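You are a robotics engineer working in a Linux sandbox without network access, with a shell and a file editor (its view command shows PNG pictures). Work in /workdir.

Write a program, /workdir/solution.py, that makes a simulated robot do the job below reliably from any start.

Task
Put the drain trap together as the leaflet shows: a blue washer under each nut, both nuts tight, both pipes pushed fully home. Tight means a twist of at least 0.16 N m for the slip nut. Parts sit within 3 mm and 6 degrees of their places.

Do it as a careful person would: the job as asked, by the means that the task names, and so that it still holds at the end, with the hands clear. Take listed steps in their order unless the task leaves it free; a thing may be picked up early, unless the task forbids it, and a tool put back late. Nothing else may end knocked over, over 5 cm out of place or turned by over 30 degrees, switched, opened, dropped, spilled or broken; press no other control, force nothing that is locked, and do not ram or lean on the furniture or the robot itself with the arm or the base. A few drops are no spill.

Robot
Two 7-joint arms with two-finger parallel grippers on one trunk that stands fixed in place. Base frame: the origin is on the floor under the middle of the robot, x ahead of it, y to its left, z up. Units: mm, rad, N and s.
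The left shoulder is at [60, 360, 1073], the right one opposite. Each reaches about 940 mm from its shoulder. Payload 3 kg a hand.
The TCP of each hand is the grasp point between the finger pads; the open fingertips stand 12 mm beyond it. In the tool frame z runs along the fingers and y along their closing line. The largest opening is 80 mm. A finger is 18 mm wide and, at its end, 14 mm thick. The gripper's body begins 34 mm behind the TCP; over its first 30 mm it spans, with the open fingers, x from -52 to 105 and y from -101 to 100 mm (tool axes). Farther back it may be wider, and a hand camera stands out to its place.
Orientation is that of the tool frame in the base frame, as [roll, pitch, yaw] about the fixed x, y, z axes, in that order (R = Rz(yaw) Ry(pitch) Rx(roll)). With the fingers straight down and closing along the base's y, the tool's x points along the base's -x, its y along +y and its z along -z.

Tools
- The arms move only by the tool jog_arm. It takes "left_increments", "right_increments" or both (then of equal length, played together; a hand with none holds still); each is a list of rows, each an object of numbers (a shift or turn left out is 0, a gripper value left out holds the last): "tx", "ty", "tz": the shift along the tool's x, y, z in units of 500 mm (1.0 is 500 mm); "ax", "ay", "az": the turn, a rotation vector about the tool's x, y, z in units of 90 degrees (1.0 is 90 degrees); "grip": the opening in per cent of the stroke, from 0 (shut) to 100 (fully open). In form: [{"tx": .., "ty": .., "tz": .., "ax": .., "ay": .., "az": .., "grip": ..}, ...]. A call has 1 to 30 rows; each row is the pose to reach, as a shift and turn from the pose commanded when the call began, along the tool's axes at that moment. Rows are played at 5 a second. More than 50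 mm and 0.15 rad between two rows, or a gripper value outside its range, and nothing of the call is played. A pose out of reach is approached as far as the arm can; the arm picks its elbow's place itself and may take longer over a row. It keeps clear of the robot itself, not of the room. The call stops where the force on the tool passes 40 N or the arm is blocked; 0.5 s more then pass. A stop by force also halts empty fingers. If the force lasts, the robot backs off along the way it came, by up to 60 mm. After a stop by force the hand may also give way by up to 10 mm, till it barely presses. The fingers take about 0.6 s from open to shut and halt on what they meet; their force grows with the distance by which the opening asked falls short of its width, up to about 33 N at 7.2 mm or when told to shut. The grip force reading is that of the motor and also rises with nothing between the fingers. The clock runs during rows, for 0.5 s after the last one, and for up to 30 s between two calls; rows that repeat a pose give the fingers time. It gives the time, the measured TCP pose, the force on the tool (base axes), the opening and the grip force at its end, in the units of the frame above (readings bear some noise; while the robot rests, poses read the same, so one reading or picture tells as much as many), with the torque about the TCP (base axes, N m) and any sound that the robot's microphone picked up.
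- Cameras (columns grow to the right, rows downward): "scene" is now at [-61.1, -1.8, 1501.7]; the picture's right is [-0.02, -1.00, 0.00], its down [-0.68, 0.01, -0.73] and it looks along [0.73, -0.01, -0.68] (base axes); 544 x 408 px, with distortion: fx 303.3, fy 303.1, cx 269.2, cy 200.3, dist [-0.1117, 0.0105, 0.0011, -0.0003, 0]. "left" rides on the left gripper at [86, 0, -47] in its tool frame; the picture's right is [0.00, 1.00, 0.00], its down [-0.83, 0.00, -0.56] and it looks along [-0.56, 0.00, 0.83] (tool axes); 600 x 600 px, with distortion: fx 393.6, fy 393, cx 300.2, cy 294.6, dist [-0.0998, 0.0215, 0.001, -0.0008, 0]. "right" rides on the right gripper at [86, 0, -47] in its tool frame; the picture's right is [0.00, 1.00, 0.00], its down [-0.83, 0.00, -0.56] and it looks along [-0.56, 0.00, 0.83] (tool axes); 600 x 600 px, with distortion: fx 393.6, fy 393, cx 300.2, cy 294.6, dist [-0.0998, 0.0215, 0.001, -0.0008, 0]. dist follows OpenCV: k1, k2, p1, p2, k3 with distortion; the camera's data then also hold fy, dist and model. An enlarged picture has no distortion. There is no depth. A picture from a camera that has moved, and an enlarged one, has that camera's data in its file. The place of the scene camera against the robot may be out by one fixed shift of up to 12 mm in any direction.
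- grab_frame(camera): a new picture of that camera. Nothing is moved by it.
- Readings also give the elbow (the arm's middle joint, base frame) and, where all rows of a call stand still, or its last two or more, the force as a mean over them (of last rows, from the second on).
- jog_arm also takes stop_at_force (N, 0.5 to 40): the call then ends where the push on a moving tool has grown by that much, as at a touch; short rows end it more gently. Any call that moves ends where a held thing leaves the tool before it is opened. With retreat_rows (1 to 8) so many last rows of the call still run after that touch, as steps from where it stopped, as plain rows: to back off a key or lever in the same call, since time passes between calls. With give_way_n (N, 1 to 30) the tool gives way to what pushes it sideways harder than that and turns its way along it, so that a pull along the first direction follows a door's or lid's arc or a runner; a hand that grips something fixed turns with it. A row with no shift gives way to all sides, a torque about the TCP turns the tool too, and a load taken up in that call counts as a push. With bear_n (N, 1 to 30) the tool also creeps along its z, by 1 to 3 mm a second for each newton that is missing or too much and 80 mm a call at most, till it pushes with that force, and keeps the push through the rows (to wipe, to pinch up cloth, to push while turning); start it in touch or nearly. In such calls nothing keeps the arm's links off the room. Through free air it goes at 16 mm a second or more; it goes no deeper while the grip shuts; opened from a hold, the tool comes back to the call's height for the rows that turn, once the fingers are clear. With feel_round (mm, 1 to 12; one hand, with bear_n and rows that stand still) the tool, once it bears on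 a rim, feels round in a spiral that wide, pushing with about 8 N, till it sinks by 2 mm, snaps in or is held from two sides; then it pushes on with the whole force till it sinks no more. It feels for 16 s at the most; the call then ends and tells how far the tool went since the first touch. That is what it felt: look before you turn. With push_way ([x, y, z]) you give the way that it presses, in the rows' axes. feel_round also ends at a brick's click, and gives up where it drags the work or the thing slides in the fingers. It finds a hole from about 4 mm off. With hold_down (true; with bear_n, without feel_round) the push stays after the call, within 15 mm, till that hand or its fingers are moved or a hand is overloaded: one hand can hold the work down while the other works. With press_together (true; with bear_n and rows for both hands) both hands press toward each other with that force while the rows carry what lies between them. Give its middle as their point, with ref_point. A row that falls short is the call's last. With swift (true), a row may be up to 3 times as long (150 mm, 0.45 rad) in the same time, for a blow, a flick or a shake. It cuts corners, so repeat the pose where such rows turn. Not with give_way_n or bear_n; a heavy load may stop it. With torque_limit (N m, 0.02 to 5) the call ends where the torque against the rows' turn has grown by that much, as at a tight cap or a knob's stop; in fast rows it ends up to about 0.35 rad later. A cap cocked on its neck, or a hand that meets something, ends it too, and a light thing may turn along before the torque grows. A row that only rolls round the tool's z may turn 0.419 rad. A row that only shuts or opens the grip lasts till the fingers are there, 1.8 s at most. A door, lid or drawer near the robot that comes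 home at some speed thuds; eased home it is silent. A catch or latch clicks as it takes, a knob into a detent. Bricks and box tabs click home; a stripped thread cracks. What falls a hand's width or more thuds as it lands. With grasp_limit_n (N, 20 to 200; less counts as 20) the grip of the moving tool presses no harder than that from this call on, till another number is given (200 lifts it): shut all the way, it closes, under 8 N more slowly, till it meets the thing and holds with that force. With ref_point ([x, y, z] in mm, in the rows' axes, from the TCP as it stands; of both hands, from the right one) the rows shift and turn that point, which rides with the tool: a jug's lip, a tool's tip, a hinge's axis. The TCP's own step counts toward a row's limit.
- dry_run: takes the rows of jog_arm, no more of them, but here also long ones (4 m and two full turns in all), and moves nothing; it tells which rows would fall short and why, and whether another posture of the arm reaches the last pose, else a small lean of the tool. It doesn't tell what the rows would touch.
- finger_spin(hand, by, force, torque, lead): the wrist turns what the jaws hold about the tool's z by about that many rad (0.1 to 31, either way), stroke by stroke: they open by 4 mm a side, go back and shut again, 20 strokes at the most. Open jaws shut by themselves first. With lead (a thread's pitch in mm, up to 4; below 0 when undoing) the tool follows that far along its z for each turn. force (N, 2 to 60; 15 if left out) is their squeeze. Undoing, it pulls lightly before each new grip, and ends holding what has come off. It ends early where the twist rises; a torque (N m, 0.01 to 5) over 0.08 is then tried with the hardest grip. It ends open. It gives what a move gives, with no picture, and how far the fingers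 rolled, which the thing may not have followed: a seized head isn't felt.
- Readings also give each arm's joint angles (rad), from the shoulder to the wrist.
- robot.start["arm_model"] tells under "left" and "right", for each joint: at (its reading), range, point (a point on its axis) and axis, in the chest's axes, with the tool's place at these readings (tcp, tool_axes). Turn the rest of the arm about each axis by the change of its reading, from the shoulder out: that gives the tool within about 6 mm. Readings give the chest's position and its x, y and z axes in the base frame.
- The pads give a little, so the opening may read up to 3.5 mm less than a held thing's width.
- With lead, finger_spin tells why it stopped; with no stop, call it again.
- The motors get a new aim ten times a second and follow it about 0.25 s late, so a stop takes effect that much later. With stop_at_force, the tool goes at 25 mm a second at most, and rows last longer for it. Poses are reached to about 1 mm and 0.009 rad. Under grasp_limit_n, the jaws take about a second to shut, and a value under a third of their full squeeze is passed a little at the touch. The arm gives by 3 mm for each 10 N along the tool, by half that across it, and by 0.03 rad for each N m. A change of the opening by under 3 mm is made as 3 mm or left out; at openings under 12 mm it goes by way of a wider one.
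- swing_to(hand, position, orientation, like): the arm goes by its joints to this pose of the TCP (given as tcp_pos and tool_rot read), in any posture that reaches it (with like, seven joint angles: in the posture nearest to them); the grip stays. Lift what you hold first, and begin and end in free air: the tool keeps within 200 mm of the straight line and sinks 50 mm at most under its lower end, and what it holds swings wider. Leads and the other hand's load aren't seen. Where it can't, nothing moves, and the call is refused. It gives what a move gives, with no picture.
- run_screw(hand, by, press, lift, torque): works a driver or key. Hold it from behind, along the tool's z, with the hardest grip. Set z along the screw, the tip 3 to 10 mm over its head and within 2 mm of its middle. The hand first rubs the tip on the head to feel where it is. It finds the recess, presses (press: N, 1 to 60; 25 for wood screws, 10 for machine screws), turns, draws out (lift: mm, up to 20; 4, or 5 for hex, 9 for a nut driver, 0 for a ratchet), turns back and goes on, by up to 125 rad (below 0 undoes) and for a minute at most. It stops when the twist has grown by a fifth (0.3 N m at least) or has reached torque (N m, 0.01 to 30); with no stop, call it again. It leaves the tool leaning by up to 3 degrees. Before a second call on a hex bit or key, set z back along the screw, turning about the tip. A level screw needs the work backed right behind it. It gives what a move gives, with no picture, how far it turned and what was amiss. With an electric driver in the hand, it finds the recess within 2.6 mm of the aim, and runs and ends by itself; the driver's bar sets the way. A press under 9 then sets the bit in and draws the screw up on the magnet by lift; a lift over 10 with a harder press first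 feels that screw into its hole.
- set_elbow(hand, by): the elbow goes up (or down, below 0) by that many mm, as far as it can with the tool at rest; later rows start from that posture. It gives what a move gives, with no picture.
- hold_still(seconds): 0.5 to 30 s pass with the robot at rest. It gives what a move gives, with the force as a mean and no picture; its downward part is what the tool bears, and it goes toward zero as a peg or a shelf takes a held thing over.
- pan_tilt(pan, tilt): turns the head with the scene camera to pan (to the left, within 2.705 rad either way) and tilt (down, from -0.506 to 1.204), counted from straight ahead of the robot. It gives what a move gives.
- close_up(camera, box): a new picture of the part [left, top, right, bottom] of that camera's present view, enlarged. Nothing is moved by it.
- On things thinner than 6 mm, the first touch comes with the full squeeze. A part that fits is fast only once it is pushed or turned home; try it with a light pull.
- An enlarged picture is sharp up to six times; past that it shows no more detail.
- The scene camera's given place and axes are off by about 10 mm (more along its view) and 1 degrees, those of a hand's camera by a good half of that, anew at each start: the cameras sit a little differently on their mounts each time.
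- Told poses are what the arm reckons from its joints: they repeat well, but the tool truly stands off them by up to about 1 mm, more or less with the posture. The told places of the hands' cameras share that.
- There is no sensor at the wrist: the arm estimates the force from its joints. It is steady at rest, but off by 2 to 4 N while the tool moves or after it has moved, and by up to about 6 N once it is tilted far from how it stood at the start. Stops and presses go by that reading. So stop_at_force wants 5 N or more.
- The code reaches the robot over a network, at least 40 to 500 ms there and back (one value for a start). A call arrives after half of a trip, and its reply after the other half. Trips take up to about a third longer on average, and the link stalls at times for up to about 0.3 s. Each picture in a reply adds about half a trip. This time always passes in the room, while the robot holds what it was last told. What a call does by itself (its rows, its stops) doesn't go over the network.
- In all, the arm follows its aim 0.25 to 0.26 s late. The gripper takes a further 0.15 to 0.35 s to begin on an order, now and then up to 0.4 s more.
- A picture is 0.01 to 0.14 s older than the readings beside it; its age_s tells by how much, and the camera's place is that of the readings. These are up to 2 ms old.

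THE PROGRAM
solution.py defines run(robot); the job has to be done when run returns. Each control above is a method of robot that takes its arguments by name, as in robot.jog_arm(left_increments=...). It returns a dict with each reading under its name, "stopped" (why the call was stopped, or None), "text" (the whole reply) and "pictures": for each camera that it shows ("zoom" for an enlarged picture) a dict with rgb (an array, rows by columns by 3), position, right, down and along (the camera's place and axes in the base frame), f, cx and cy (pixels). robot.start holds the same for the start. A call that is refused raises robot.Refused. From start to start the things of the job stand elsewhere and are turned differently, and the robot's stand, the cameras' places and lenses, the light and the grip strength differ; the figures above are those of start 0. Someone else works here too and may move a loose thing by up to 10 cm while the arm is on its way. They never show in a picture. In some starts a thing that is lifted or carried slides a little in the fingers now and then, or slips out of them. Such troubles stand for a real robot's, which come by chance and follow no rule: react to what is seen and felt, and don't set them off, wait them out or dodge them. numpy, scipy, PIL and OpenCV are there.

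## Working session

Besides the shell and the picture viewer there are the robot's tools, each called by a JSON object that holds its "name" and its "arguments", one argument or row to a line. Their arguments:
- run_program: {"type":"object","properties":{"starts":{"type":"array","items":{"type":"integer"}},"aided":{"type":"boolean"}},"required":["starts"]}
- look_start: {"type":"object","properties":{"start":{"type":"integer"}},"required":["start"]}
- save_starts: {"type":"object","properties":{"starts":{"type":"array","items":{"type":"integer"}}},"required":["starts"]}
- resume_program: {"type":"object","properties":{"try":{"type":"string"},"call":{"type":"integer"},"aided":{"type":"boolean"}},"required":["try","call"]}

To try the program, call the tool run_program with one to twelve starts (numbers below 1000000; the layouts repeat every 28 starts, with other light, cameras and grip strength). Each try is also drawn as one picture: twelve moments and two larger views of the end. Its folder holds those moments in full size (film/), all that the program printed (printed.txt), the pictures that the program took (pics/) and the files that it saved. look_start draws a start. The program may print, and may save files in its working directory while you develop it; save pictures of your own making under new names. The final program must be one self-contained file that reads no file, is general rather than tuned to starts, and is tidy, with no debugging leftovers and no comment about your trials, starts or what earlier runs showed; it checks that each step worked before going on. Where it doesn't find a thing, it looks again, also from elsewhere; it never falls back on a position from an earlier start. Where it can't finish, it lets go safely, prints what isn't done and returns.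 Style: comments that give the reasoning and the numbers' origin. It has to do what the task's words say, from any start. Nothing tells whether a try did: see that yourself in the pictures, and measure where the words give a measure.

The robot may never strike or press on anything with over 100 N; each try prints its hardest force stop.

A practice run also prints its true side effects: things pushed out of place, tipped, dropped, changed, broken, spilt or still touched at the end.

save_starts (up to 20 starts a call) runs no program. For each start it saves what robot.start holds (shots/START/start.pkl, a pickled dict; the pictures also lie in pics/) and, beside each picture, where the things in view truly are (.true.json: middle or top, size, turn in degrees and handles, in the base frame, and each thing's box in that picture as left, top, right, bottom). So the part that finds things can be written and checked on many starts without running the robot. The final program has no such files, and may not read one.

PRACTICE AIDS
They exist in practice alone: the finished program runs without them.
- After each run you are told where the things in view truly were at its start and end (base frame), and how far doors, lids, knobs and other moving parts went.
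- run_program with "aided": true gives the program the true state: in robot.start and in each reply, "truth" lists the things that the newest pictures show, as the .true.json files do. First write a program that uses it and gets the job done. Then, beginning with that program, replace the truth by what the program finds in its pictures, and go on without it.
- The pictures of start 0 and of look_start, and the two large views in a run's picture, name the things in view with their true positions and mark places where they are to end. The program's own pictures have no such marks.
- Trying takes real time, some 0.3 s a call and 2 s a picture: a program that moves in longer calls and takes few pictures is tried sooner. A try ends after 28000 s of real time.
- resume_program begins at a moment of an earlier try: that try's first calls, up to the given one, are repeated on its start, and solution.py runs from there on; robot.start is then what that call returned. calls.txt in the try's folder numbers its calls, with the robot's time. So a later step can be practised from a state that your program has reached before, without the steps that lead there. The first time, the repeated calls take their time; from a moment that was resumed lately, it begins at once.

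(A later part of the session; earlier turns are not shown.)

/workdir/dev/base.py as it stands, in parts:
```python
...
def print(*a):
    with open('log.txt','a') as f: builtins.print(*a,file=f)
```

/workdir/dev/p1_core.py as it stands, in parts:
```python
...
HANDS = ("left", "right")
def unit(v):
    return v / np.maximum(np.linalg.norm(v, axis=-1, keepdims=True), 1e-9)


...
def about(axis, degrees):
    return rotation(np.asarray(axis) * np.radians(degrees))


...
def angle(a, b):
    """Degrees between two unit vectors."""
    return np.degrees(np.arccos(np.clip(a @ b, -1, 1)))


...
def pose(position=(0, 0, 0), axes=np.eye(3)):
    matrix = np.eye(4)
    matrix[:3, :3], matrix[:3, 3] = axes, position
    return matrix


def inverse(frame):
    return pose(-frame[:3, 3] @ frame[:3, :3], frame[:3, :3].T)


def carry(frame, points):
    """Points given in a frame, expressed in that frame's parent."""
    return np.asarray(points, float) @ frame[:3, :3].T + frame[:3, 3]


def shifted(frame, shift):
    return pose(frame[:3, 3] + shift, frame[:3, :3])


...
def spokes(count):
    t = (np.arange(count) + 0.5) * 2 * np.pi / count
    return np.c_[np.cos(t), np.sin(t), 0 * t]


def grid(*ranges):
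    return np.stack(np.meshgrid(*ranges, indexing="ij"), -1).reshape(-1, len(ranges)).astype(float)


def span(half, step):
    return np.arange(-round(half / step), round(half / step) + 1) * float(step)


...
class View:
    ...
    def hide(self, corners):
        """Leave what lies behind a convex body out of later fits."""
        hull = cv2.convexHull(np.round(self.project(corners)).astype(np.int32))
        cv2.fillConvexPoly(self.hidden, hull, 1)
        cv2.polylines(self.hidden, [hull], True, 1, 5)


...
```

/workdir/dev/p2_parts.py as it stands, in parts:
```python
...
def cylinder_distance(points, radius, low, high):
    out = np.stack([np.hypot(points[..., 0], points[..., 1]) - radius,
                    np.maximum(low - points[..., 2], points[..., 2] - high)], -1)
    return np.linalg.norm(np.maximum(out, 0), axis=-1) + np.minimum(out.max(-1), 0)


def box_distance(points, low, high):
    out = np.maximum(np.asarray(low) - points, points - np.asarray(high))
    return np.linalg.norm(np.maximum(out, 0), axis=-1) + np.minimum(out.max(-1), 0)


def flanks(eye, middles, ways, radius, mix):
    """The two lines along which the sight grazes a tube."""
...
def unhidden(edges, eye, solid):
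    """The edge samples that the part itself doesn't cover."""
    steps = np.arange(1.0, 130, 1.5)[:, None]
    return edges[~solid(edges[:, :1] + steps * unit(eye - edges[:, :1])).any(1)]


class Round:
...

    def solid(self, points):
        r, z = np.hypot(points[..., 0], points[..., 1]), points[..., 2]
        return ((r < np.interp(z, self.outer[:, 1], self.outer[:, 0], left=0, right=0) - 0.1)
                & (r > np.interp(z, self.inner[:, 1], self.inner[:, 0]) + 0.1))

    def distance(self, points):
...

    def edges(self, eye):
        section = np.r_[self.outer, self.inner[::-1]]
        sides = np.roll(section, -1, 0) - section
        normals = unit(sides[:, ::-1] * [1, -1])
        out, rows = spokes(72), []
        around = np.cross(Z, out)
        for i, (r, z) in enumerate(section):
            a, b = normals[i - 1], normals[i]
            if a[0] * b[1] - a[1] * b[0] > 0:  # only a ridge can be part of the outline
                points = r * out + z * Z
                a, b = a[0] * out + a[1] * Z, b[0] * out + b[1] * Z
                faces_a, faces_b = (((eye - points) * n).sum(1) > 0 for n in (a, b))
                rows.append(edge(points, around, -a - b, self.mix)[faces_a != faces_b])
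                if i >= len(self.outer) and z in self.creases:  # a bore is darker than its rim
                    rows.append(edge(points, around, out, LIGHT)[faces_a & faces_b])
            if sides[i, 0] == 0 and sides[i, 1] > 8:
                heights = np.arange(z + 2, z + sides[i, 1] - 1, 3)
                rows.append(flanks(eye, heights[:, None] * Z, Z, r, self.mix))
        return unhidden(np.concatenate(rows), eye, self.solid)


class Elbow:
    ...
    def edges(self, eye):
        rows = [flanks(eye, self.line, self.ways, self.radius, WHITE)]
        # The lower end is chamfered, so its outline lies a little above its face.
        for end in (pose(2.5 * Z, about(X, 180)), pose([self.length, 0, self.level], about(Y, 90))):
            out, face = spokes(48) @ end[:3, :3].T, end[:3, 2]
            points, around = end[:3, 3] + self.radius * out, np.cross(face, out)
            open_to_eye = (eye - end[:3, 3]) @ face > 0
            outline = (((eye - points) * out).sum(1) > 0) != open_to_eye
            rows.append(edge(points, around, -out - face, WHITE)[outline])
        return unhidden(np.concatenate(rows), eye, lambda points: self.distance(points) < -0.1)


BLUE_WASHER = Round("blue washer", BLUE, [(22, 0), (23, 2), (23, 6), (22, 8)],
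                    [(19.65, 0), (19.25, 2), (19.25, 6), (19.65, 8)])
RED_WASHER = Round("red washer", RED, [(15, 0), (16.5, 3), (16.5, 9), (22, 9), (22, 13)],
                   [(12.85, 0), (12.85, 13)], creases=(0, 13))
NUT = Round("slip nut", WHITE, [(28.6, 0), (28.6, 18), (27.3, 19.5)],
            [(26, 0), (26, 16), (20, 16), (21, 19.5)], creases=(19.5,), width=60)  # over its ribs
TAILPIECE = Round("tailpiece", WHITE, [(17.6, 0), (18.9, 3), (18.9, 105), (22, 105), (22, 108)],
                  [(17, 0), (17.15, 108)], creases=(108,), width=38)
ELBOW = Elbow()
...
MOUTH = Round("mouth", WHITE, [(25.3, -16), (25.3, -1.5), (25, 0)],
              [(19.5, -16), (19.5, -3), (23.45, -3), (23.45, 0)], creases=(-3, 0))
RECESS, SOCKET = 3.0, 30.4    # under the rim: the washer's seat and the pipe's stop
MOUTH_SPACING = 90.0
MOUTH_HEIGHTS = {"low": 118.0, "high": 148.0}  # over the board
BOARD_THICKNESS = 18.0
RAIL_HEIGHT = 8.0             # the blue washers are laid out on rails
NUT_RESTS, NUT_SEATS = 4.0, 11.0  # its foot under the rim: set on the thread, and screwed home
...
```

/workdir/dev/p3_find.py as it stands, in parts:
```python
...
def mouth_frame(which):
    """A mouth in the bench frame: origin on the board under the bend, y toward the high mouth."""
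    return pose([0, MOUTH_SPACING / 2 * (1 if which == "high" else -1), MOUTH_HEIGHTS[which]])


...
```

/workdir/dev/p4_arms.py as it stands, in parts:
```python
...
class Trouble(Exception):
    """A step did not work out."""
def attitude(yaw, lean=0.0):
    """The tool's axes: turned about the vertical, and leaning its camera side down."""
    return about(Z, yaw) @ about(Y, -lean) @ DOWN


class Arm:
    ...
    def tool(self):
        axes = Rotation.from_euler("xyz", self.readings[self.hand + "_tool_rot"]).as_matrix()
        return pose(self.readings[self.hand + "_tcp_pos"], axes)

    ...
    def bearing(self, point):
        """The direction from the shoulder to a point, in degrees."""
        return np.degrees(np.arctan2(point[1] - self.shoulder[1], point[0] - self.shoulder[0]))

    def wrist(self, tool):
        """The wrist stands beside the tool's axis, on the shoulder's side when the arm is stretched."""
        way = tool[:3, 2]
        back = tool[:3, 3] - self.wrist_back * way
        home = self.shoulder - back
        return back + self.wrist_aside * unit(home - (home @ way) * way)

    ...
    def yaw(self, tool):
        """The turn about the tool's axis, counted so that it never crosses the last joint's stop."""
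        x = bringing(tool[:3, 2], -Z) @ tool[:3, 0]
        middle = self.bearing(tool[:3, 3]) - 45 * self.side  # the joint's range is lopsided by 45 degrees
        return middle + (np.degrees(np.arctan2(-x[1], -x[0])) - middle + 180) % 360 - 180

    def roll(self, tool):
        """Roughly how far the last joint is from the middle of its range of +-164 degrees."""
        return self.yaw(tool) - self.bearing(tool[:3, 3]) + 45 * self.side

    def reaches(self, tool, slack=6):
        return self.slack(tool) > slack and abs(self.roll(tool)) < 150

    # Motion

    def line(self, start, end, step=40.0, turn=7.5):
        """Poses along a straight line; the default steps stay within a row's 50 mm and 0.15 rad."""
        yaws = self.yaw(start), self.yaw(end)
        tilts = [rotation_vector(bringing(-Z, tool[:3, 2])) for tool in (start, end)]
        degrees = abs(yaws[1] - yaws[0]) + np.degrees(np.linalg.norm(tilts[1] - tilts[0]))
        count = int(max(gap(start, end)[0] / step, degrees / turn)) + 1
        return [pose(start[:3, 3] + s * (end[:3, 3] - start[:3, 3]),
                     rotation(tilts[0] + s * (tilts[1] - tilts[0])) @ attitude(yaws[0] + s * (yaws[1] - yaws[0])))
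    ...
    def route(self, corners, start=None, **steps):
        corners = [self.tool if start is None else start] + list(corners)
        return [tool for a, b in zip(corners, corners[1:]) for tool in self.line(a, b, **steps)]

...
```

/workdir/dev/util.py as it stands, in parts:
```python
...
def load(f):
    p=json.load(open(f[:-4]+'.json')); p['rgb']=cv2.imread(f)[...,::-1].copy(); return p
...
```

View /workdir/pics/m.png

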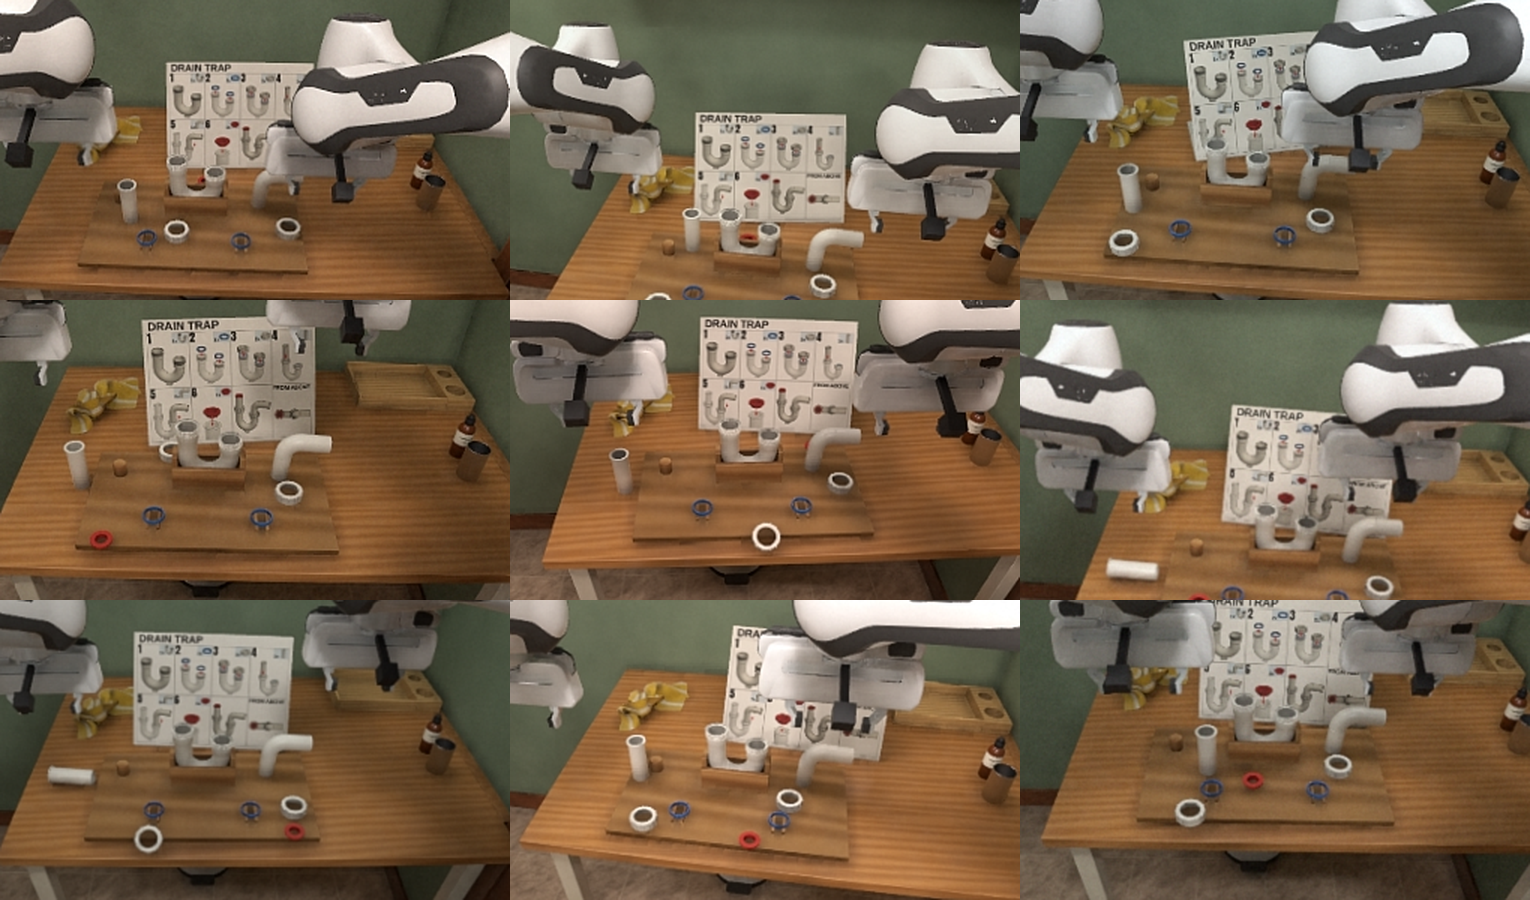

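```bash
cd /workdir/dev; python3 - <<'E'
s=open('p2_parts.py').read()
s=s.replace("""        return unhidden(np.concatenate(rows), eye, lambda points: self.distance(points) < -0.1)
""","""        return unhidden(np.concatenate(rows), eye, self.solid)
""").replace("""    def edges(self, eye):
        rows = [flanks(eye, self.line""","""    def solid(self, points):
        return self.distance(points) < -0.1

    def edges(self, eye):
        rows = [flanks(eye, self.line""")
open('p2_parts.py','w').write(s)
s=open('p4_arms.py').read()
s=s.replace("""    # Motion
""","""    def drawn_in(self, tool):
        \"\"\"The pose, brought as much nearer to the shoulder as the arm needs.\"\"\"
        home = unit((self.shoulder - tool[:3, 3]) * [1, 1, 0])
        return shifted(tool, home * max(5 - self.slack(tool), 0))

    # Motion
""")
open('p4_arms.py','w').write(s)
E
cat > p5_plan.py <<'E'
# ---------------------------------------------------------------------------
# The scene as it is believed to be, and planning in it
# ---------------------------------------------------------------------------


class Part:
    def __init__(self, kind, frame):
        self.kind, self.frame = kind, frame

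    @property
    def middle(self):
        return carry(self.frame, self.kind.middle)

    def distance(self, points):
        return self.kind.distance(carry(inverse(self.frame), points))

    def solid(self, points):
        return self.kind.solid(carry(inverse(self.frame), points))


def placed(edges, frame):
    return np.concatenate([carry(frame, edges[:, :1]), edges[:, 1:3] @ frame[:3, :3].T, edges[:, 3:]], 1)


def outline(parts, others):
    """The edge model of some parts as one body, in the first one's frame, less what others hide."""
    def model(eye):
        eye, rows = carry(parts[0].frame, eye), []
        for part in parts:
            edges = placed(part.kind.edges(carry(inverse(part.frame), eye)), part.frame)
            for other in others:
                if other is not part and np.linalg.norm(other.middle - part.middle) < 160:
                    edges = unhidden(edges, eye, other.solid)
            rows.append(edges)
        return placed(np.concatenate(rows), inverse(parts[0].frame))
    return model


# Points on the hand's surface in the tool frame, from the robot's data and from pictures of it.
PAD = np.array([p for p in grid(span(8.8, 0.8), [0], np.arange(-5, 12.1, 0.5)) if abs(p[0]) + p[2] < 18.7])
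PAD_MIDDLE = 3.4
FINGER = np.r_[grid([-6.6, 6.6], [0, 14.3], [12]), grid([-8.8, 0, 8.8], [0, 14.3], [-5, 9.5]),
               grid([-11, 0, 11], [26.3], [-21, -30])]
HAND = np.r_[grid([-22, 0, 22], span(100, 20), [-34]), grid([-31, 31], span(100, 20), [-60, -80, -100]),
             grid([75, 105], [-13, 13], [-34, -65]), grid([52], [-13, 13], [-62]),  # the camera and its strut
             grid([-37, -52], [-15, 15], [-35, -72]),
             np.concatenate([r * spokes(16) + z * Z for r, z in ((45, -105), (60, -130), (60, -160))])]
WRIST_RADIUS = 65.0


def finger_points(opening):
    one = FINGER + Y * opening / 2
    return np.r_[one, one * [1, -1, 1]]


class Scene:
    def __init__(self, bench):
        self.bench, self.loose = bench, []
        # Each mouth, with what has been fitted to it so far.
        self.stacks = {which: [Part(MOUTH, bench @ mouth_frame(which))] for which in MOUTH_HEIGHTS}

    @property
    def parts(self):
        return self.loose + self.stacks["low"] + self.stacks["high"]

    def seat(self, kind, which):
        """Where a part belongs in the finished trap."""
        depth = {BLUE_WASHER: RECESS, NUT: NUT_SEATS, TAILPIECE: SOCKET, ELBOW: SOCKET,
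                 RED_WASHER: SOCKET - TAILPIECE.height + SPIGOT}[kind]
        return self.stacks[which][0].frame @ pose(-depth * Z, about(Z, -90))  # the outlet points away

    def over_floor(self, points):
        """Distance to what things lie on: table, board and the two pairs of rails."""
        p = carry(inverse(self.bench), points)
        p[..., 1] = abs(p[..., 1])
        return np.minimum.reduce([p[..., 2] + BOARD_THICKNESS, box_distance(p, (-200, -260, -50), (100, 260, 0)),
                                  box_distance(p, (-157, 96, 0), (-93, 124, RAIL_HEIGHT))])

    def distance(self, points, spared=()):
        """Distance to everything else: cradle, pegs, the leaflet leaning back behind the board, and the parts."""
        p = carry(inverse(self.bench), points)
        found = [box_distance(p, (-34, -82, 0), (34, 82, 64)), box_distance(p, (-25, -82, 0), (25, 82, 80)),
                 cylinder_distance(p - (20, 200, 0), 16, 0, 32), cylinder_distance(p - (20, -160, 0), 16, 0, 32),
                 0.94 * (128 - p[..., 0]) + 0.34 * p[..., 2]]
        found += [cylinder_distance(p - mouth_frame(which)[:3, 3], MOUTH.radius, -100, -16) for which in self.stacks]
        return np.minimum.reduce(found + [part.distance(points) for part in self.parts if part not in spared])

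    def room(self, arm, tools, opening, spared=()):
        """For each pose, how many mm the hand has to spare beyond the doubt in the models.

        The fingers may touch the spared parts, and come right down to the floor.
        """
        def at(points):
            return np.array([carry(tool, points) for tool in tools])

        def free(points):
            return np.minimum(self.over_floor(points), self.distance(points))

        fingers, wrists = at(finger_points(opening)), np.array([arm.wrist(tool) for tool in tools])
        floor = self.over_floor(fingers).min(1)
        return np.minimum.reduce([np.where(floor > 0, np.inf, floor), self.distance(fingers, spared).min(1) - 1.5,
                                  free(at(HAND)).min(1) - 3, free(wrists) - WRIST_RADIUS])

    def way(self, arm, end, opening, load=None):
        """The lowest clear way to a pose: up, across and down. load: points of a held part (tool frame)."""
        start = arm.tool
        for level in min(start[2, 3], end[2, 3]) + np.arange(0, 400, 20):
            a, b = (shifted(tool, Z * max(level - tool[2, 3], 0)) for tool in (start, end))
            across = [arm.drawn_in(tool) for tool in [a] + arm.line(a, b, 12, 5)]
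            below = finger_points(opening) if load is None else np.r_[finger_points(opening), load]
            below = np.array([carry(tool, below) for tool in across])
            if min(self.room(arm, across, opening).min(), self.distance(below).min(), self.over_floor(below).min()) > 15:
                return [arm.drawn_in(tool) for tool in arm.route([a, b, end], step=35)[:-1]] + [end]
        raise Trouble(f"the {arm.hand} hand has no clear way")


HOVER = 50.0  # from this far over a grasp, the hand's camera has the part in the middle of its picture


def over(tool, height=HOVER):
    """The pose from which the fingers come down round a part without brushing it."""
    closing = tool[:3, 1]
    return shifted(tool, height * unit(Z - (Z @ closing) * closing))


def ring_hold(lean, lowest, band):
    """The tool in a ring's frame: the pads end at the height lowest, and meet the band with their middle."""
    axes = attitude(0, lean)
    pad = PAD @ axes.T
    rise = lowest - pad[:, 2].min()
    meeting = (pad[:, 2] + rise >= band[0]) & (pad[:, 2] + rise <= band[1])
    return pose([-pad[meeting, 0].mean(), 0, rise], axes)


def pipe_hold(point, axes):
    return pose(point - PAD_MIDDLE * axes[:, 2], axes)


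def holds(kind):
    """The ways to hold a part, as (the tool in the part's frame, a cost).

    The mouths lie at the limit of an upright hand's reach. Leaning about the
    closing line gains reach and leaves the grip as it is.
    """
    leans = range(-40, 41, 5)
    if kind is BLUE_WASHER:  # it has to stand out under the fingertips to enter its recess
        return [(ring_hold(lean, 1.5, (2, 6)), (lean / 12) ** 2) for lean in leans]
    if kind is RED_WASHER:
        return [(ring_hold(lean, 6, (SPIGOT, 13)), (lean / 15) ** 2) for lean in leans]
    if kind is NUT:  # held high, the hand passes over the other mouth
        return [(ring_hold(lean, lowest, (0, 18)), (lean / 15) ** 2 + lowest / 6)
                for lean in leans for lowest in (4, 7, 10)]
    if kind is TAILPIECE:  # just under the flange; the steep leans are for one that lies
        return [(pipe_hold(88 * Z, attitude(0, lean)), abs(lean - 10) / 15) for lean in range(-80, 81, 10)]
    # With the camera low beyond the outlet, it sees the elbow's lower end and the mouth.
    return [(pipe_hold(np.array([60, 0, ELBOW.level]), about(X, tilt) @ attitude(180, lean)),
             abs(lean - 25) / 10 + abs(tilt) / 15) for lean in (15, 25, 35) for tilt in range(-70, 71, 10)]


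def stances(kind, frame):
    """The poses that count as the same for a part."""
    return [frame @ pose(axes=about(Z, spin)) for spin in (range(0, 360, 10) if kind.symmetric else [0])]


def costs(scene, arm, tools, opening, spared, rise=HOVER):
    """How awkward it is to come down to each of these poses; infinite where it can't be done."""
    result = np.full(len(tools), np.inf)
    near = [i for i, tool in enumerate(tools) if tool[2, 2] < -0.1 and arm.reaches(tool) and arm.reaches(over(tool, rise))]
    if near:
        steps = [over(tools[i], height) for i in near for height in (0, 20, 45)]
        for i, room in zip(near, scene.room(arm, steps, opening, spared).reshape(-1, 3).min(1)):
            if room > 0:
                slack = min(arm.slack(tools[i]), arm.slack(over(tools[i], rise)))
                twist = arm.yaw(tools[i]) - arm.bearing(tools[i][:3, 3])
                result[i] = (max(12 - room, 0) / 5) ** 2 + (max(30 - slack, 0) / 15) ** 2 + (twist / 80) ** 2
    return result


def grasps(scene, arms, part, goal, spared, rise):
    """The grasps that suit both where a part lies and where it is to go, best first: (arm, tool, opening)."""
    kind, found = part.kind, []
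    for arm in arms:
        for hold, cost in holds(kind):
            tools = [frame @ hold for frame in stances(kind, goal)]
            cost += costs(scene, arm, tools, kind.width + PLAY, spared, rise).min()
            if cost < np.inf:
                tools = [frame @ hold for frame in stances(kind, part.frame)]
                for opening, extra in ((kind.width + 2 * PLAY, 0), (kind.width + PLAY, 1)):
                    totals = cost + extra + costs(scene, arm, tools, opening, [part])
                    found += [(total, arm, tool, opening) for total, tool in zip(totals, tools) if total < np.inf]
    return sorted(found, key=lambda entry: entry[0])


def strokes(scene, arms, which):
    """Ways to turn a nut, best first: (cost, arm, hold, spin at a stroke's start, degrees in a stroke)."""
    found = []
    for arm in arms:
        for hold, cost in holds(NUT):
            tools = [frame @ hold for frame in stances(NUT, scene.seat(NUT, which))]
            each = costs(scene, arm, tools, NUT.width + PLAY, scene.stacks[which], NUT_SEATS)
            for steps in (4, 6, 9, 12):
                worst = np.max([np.roll(each, i) for i in range(steps + 1)], 0)
                if worst.min() < np.inf:
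                    found.append((cost + worst.min() + 30 / steps, arm, hold, 10 * worst.argmin(), 10 * steps))
    return sorted(found, key=lambda entry: entry[0])


E
python3 - <<'E'
s=open('/workdir/dev/p2_parts.py').read()
s=s.replace("MOUTH_SPACING = 90.0\n","SPIGOT = 9.0                  # the red washer's length under its flange\nMOUTH_SPACING = 90.0\n")
s=s.rstrip('\n')+'\n\n\n'
open('/workdir/dev/p2_parts.py','w').write(s)
s=open('/workdir/dev/p5_plan.py').read()
s=s.replace("HOVER = 50.0  #","PLAY = 8.0    # how much wider than a part the fingers open to let go of it\nHOVER = 50.0  #")
open('/workdir/dev/p5_plan.py','w').write(s)
E
cat > tplan.py <<'E'
import sys,time
for f in('p1_core','p2_parts','p3_find','p4_arms','p5_plan','util'): exec(open(f+'.py').read())
NAME={'slip washer':BLUE_WASHER,'slip nut':NUT,'flange washer':RED_WASHER,'flanged tailpiece':TAILPIECE,'outlet elbow':ELBOW}
class R: pass
def true_scene(s):
    L={}
    for c in ('scene','left','right'):
        for t in json.load(open(f'../shots/{s}/pics/000_{c}.true.json'))['things']: L[(t['name'],tuple(t['centre']))]=t
    y0=[15,65,65,15,115,65,-85,65,115,-35,15,15,-35,65,15,15,-85,15,65,115,-85,15,-85,15,115,15,15,65][s]
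    sc=Scene(pose([793,y0,758]))
    for t in L.values():
        k=NAME.get(t['name'])
        if k in(None,ELBOW,BLUE_WASHER): continue
        A=about(Y,-t['tilt']) if k is not TAILPIECE else about(X,-t['tilt'])
        sc.loose.append(Part(k,pose(np.array(t['centre'])+[0,0,.3]-A@k.middle,A)))
    sc.loose+=[Part(ELBOW,pose([813,y0-159,758],about(Z,-90)@about(Y,3)))]+[Part(BLUE_WASHER,pose([668,y0+d,766])) for d in(-110,110)]
    r=R(); r.start=pickle.load(open(f'../shots/{s}/start.pkl','rb')); rd=dict(r.start)
    return sc,[Arm(r,rd,h) for h in HANDS]
if __name__=='__main__':
  for s in map(int,sys.argv[1:]):
    sc,arms=true_scene(s); t0=time.time(); line=f'{s:2d}'
    for kind,which,rise in((BLUE_WASHER,'low',45),(BLUE_WASHER,'high',45),(NUT,'low',55),(NUT,'high',55),(TAILPIECE,'high',75),(ELBOW,'low',75),(RED_WASHER,'high',50)):
        G=[(g[0],p) for p in sc.loose if p.kind is kind for g in [grasps(sc,arms,p,sc.seat(kind,which),sc.stacks[which],rise)] if g]
        if G:
            (c,a,tool,o),p=min(G,key=lambda e:e[0][0]); line+=f' | {a.hand[0]} {c:.0f} y{a.yaw(tool):.0f} l{angle(tool[:3,2],-Z):.0f}'
        else: line+=' | NONE'; p=[p for p in sc.loose if p.kind is kind][0]
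        sc.loose.remove(p); p.frame=sc.seat(kind,which); sc.stacks[which].append(p)
        if kind is NUT:
            c,a,h,sp,d=strokes(sc,arms,which)[0]; line+=f' [{a.hand[0]} {c:.0f} y{(sp+90)%360-180} d{d} l{angle(h[:3,2],-Z):.0f} z{h[2,3]:.0f}]'
    print(line,f'{time.time()-t0:.0f}s',flush=True)
E
export OMP_NUM_THREADS=1; python3 tplan.py $(seq 0 13) > /tmp/a.txt & python3 tplan.py $(seq 14 27) > /tmp/b.txt; wait; cat /tmp/a.txt /tmp/b.txt
```

```text
 0 | r 1 y40 l10 | l 0 y-30 l5 | r 1 y0 l10 [r 7 y80 d60 l10 z20] | l 1 y-10 l5 [l 4 y40 d120 l5 z17] | l 0 y-10 l10 | r 3 y90 l18 | l 0 y-10 l10 34s
 1 | l 1 y-30 l10 | l 1 y-20 l10 | l 1 y10 l10 [r 8 y80 d60 l20 z17] | l 3 y-30 l20 [l 4 y40 d120 l0 z16] | l 0 y-10 l10 | r 4 y91 l21 | NONE 32s
 2 | l 1 y-20 l10 | l 0 y-30 l0 | l 1 y-10 l10 [r 8 y80 d60 l20 z17] | l 3 y0 l20 [l 4 y40 d120 l0 z16] | l 0 y30 l10 | r 4 y91 l21 | NONE 28s
 3 | r 1 y40 l10 | l 0 y-30 l5 | r 1 y20 l10 [r 7 y80 d60 l10 z20] | l 1 y-10 l5 [l 4 y40 d120 l5 z17] | l 0 y-10 l10 | r 3 y90 l18 | l 0 y-30 l10 32s
 4 | l 0 y-30 l5 | l 0 y-10 l0 | l 1 y-10 l5 [l 7 y-20 d120 l0 z22] | l 1 y10 l5 [l 4 y40 d120 l0 z16] | l 0 y0 l10 | r 4 y91 l21 | l 0 y-30 l5 31s
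 5 | l 1 y-20 l10 | l 0 y-30 l0 | r 2 y20 l15 [r 8 y80 d60 l20 z17] | l 1 y-40 l31 [l 4 y40 d120 l0 z16] | l 0 y-20 l10 | r 4 y91 l21 | l 0 y-20 l5 37s
 6 | r 0 y30 l0 | r 1 y20 l5 | r 1 y40 l29 [r 6 y130 d90 l0 z16] | r 2 y0 l15 [r 5 y80 d120 l10 z17] | l 1 y-10 l20 | r 4 y90 l18 | r 8 y30 l25 27s
 7 | l 1 y-20 l10 | l 1 y30 l0 | l 1 y-10 l10 [r 8 y80 d60 l20 z17] | l 1 y-20 l0 [l 4 y40 d120 l0 z16] | l 0 y-10 l10 | r 4 y91 l21 | l 3 y-161 l39 39s
 8 | l 0 y-30 l5 | l 0 y-10 l0 | l 2 y-51 l32 [l 7 y-20 d120 l0 z22] | l 3 y-0 l20 [l 4 y40 d120 l0 z16] | l 0 y0 l10 | r 4 y91 l21 | l 0 y-30 l5 34s
 9 | r 0 y20 l5 | l 2 y-30 l10 | r 1 y30 l5 [r 6 y110 d90 l5 z20] | r 3 y10 l20 [l 5 y20 d90 l15 z17] | l 1 y-20 l20 | r 3 y90 l18 | l 1 y-30 l15 40s
10 | r 1 y20 l5 | l 0 y-20 l5 | r 1 y10 l10 [r 7 y80 d60 l10 z20] | l 2 y-51 l34 [l 4 y40 d120 l5 z17] | l 5 y90 l48 | r 3 y90 l18 | l 0 y-50 l10 44s
11 | r 1 y40 l10 | l 0 y-30 l5 | r 1 y50 l10 [r 7 y80 d60 l10 z20] | r 3 y10 l20 [l 4 y40 d120 l5 z17] | l 0 y30 l10 | r 3 y90 l18 | l 0 y-30 l10 36s
12 | r 0 y20 l5 | l 1 y-30 l10 | r 1 y10 l10 [r 6 y110 d90 l5 z20] | l 1 y-20 l10 [l 5 y20 d90 l15 z17] | l 1 y-10 l20 | r 3 y90 l18 | l 1 y-30 l15 40s
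13 | l 1 y-20 l10 | l 0 y-30 l0 | l 1 y-20 l10 [r 8 y80 d60 l20 z17] | r 4 y40 l25 [l 4 y40 d120 l0 z16] | l 0 y0 l10 | r 4 y91 l21 | l 0 y0 l5 37s
14 | r 1 y40 l10 | l 0 y-30 l5 | r 1 y10 l10 [r 7 y80 d60 l10 z20] | l 1 y-10 l5 [l 4 y40 d120 l5 z17] | l 0 y-30 l10 | r 3 y90 l18 | l 0 y-30 l10 35s
15 | r 1 y40 l10 | l 0 y-30 l5 | r 1 y10 l10 [r 7 y80 d60 l10 z20] | l 1 y-10 l5 [l 4 y40 d120 l5 z17] | l 0 y0 l10 | r 3 y90 l18 | l 0 y-30 l10 35s
16 | r 0 y20 l0 | r 1 y-20 l5 | r 1 y10 l0 [r 6 y130 d90 l0 z16] | r 2 y51 l31 [r 5 y80 d120 l10 z17] | l 5 y90 l48 | r 4 y90 l18 | r 1 y40 l10 35s
17 | r 1 y20 l5 | l 0 y-20 l5 | r 1 y10 l10 [r 7 y80 d60 l10 z20] | l 2 y-51 l33 [l 4 y40 d120 l5 z17] | l 0 y0 l10 | r 3 y90 l18 | l 3 y-161 l31 37s
18 | l 1 y-20 l10 | l 0 y-30 l0 | l 1 y-10 l10 [r 8 y80 d60 l20 z17] | l 2 y-30 l15 [l 4 y40 d120 l0 z16] | l 1 y-20 l20 | r 4 y91 l21 | l 0 y-30 l5 30s
19 | l 0 y-30 l5 | l 0 y-10 l0 | l 1 y0 l5 [l 7 y-20 d120 l0 z22] | l 1 y-30 l10 [l 4 y40 d120 l0 z16] | l 0 y0 l10 | r 4 y91 l21 | l 0 y-20 l5 28s
20 | r 0 y30 l0 | r 1 y20 l5 | r 1 y40 l0 [r 6 y130 d90 l0 z16] | r 1 y10 l10 [r 5 y80 d120 l10 z17] | l 1 y-10 l20 | r 4 y90 l18 | r 1 y20 l10 30s
21 | r 1 y40 l10 | l 0 y-30 l5 | r 4 y10 l20 [r 7 y80 d60 l10 z20] | NONE [l 4 y40 d120 l5 z17] | l 0 y0 l10 | r 3 y90 l18 | l 0 y-10 l10 29s
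22 | r 0 y30 l0 | r 1 y20 l5 | r 1 y40 l0 [r 6 y130 d90 l0 z16] | r 1 y10 l10 [r 5 y80 d120 l10 z17] | l 1 y-20 l20 | r 4 y90 l18 | r 3 y161 l33 37s
23 | r 1 y20 l5 | l 0 y-20 l5 | r 3 y51 l33 [r 7 y80 d60 l10 z20] | r 5 y10 l20 [l 4 y40 d120 l5 z17] | l 0 y-10 l10 | r 3 y90 l18 | l 1 y0 l15 41s
24 | l 0 y-30 l5 | l 0 y-10 l0 | l 1 y-10 l5 [l 7 y-20 d120 l0 z22] | l 1 y-20 l10 [l 4 y40 d120 l0 z16] | l 0 y0 l10 | r 4 y91 l21 | l 0 y-20 l5 40s
25 | r 1 y20 l10 | l 0 y-20 l5 | r 1 y10 l10 [r 7 y80 d60 l10 z20] | l 1 y-30 l5 [l 4 y40 d120 l5 z17] | l 0 y-10 l10 | r 3 y90 l18 | l 0 y-20 l10 40s
26 | r 1 y20 l5 | l 2 y-40 l15 | r 1 y10 l10 [r 7 y80 d60 l10 z20] | l 2 y-51 l34 [l 4 y40 d120 l5 z17] | l 0 y-20 l10 | r 3 y90 l18 | l 0 y-40 l10 43s
27 | l 1 y-30 l10 | l 0 y-30 l0 | l 1 y-10 l10 [r 8 y80 d60 l20 z17] | l 2 y-30 l15 [l 4 y40 d120 l0 z16] | l 0 y-10 l10 | r 4 y91 l21 | NONE 36s
```

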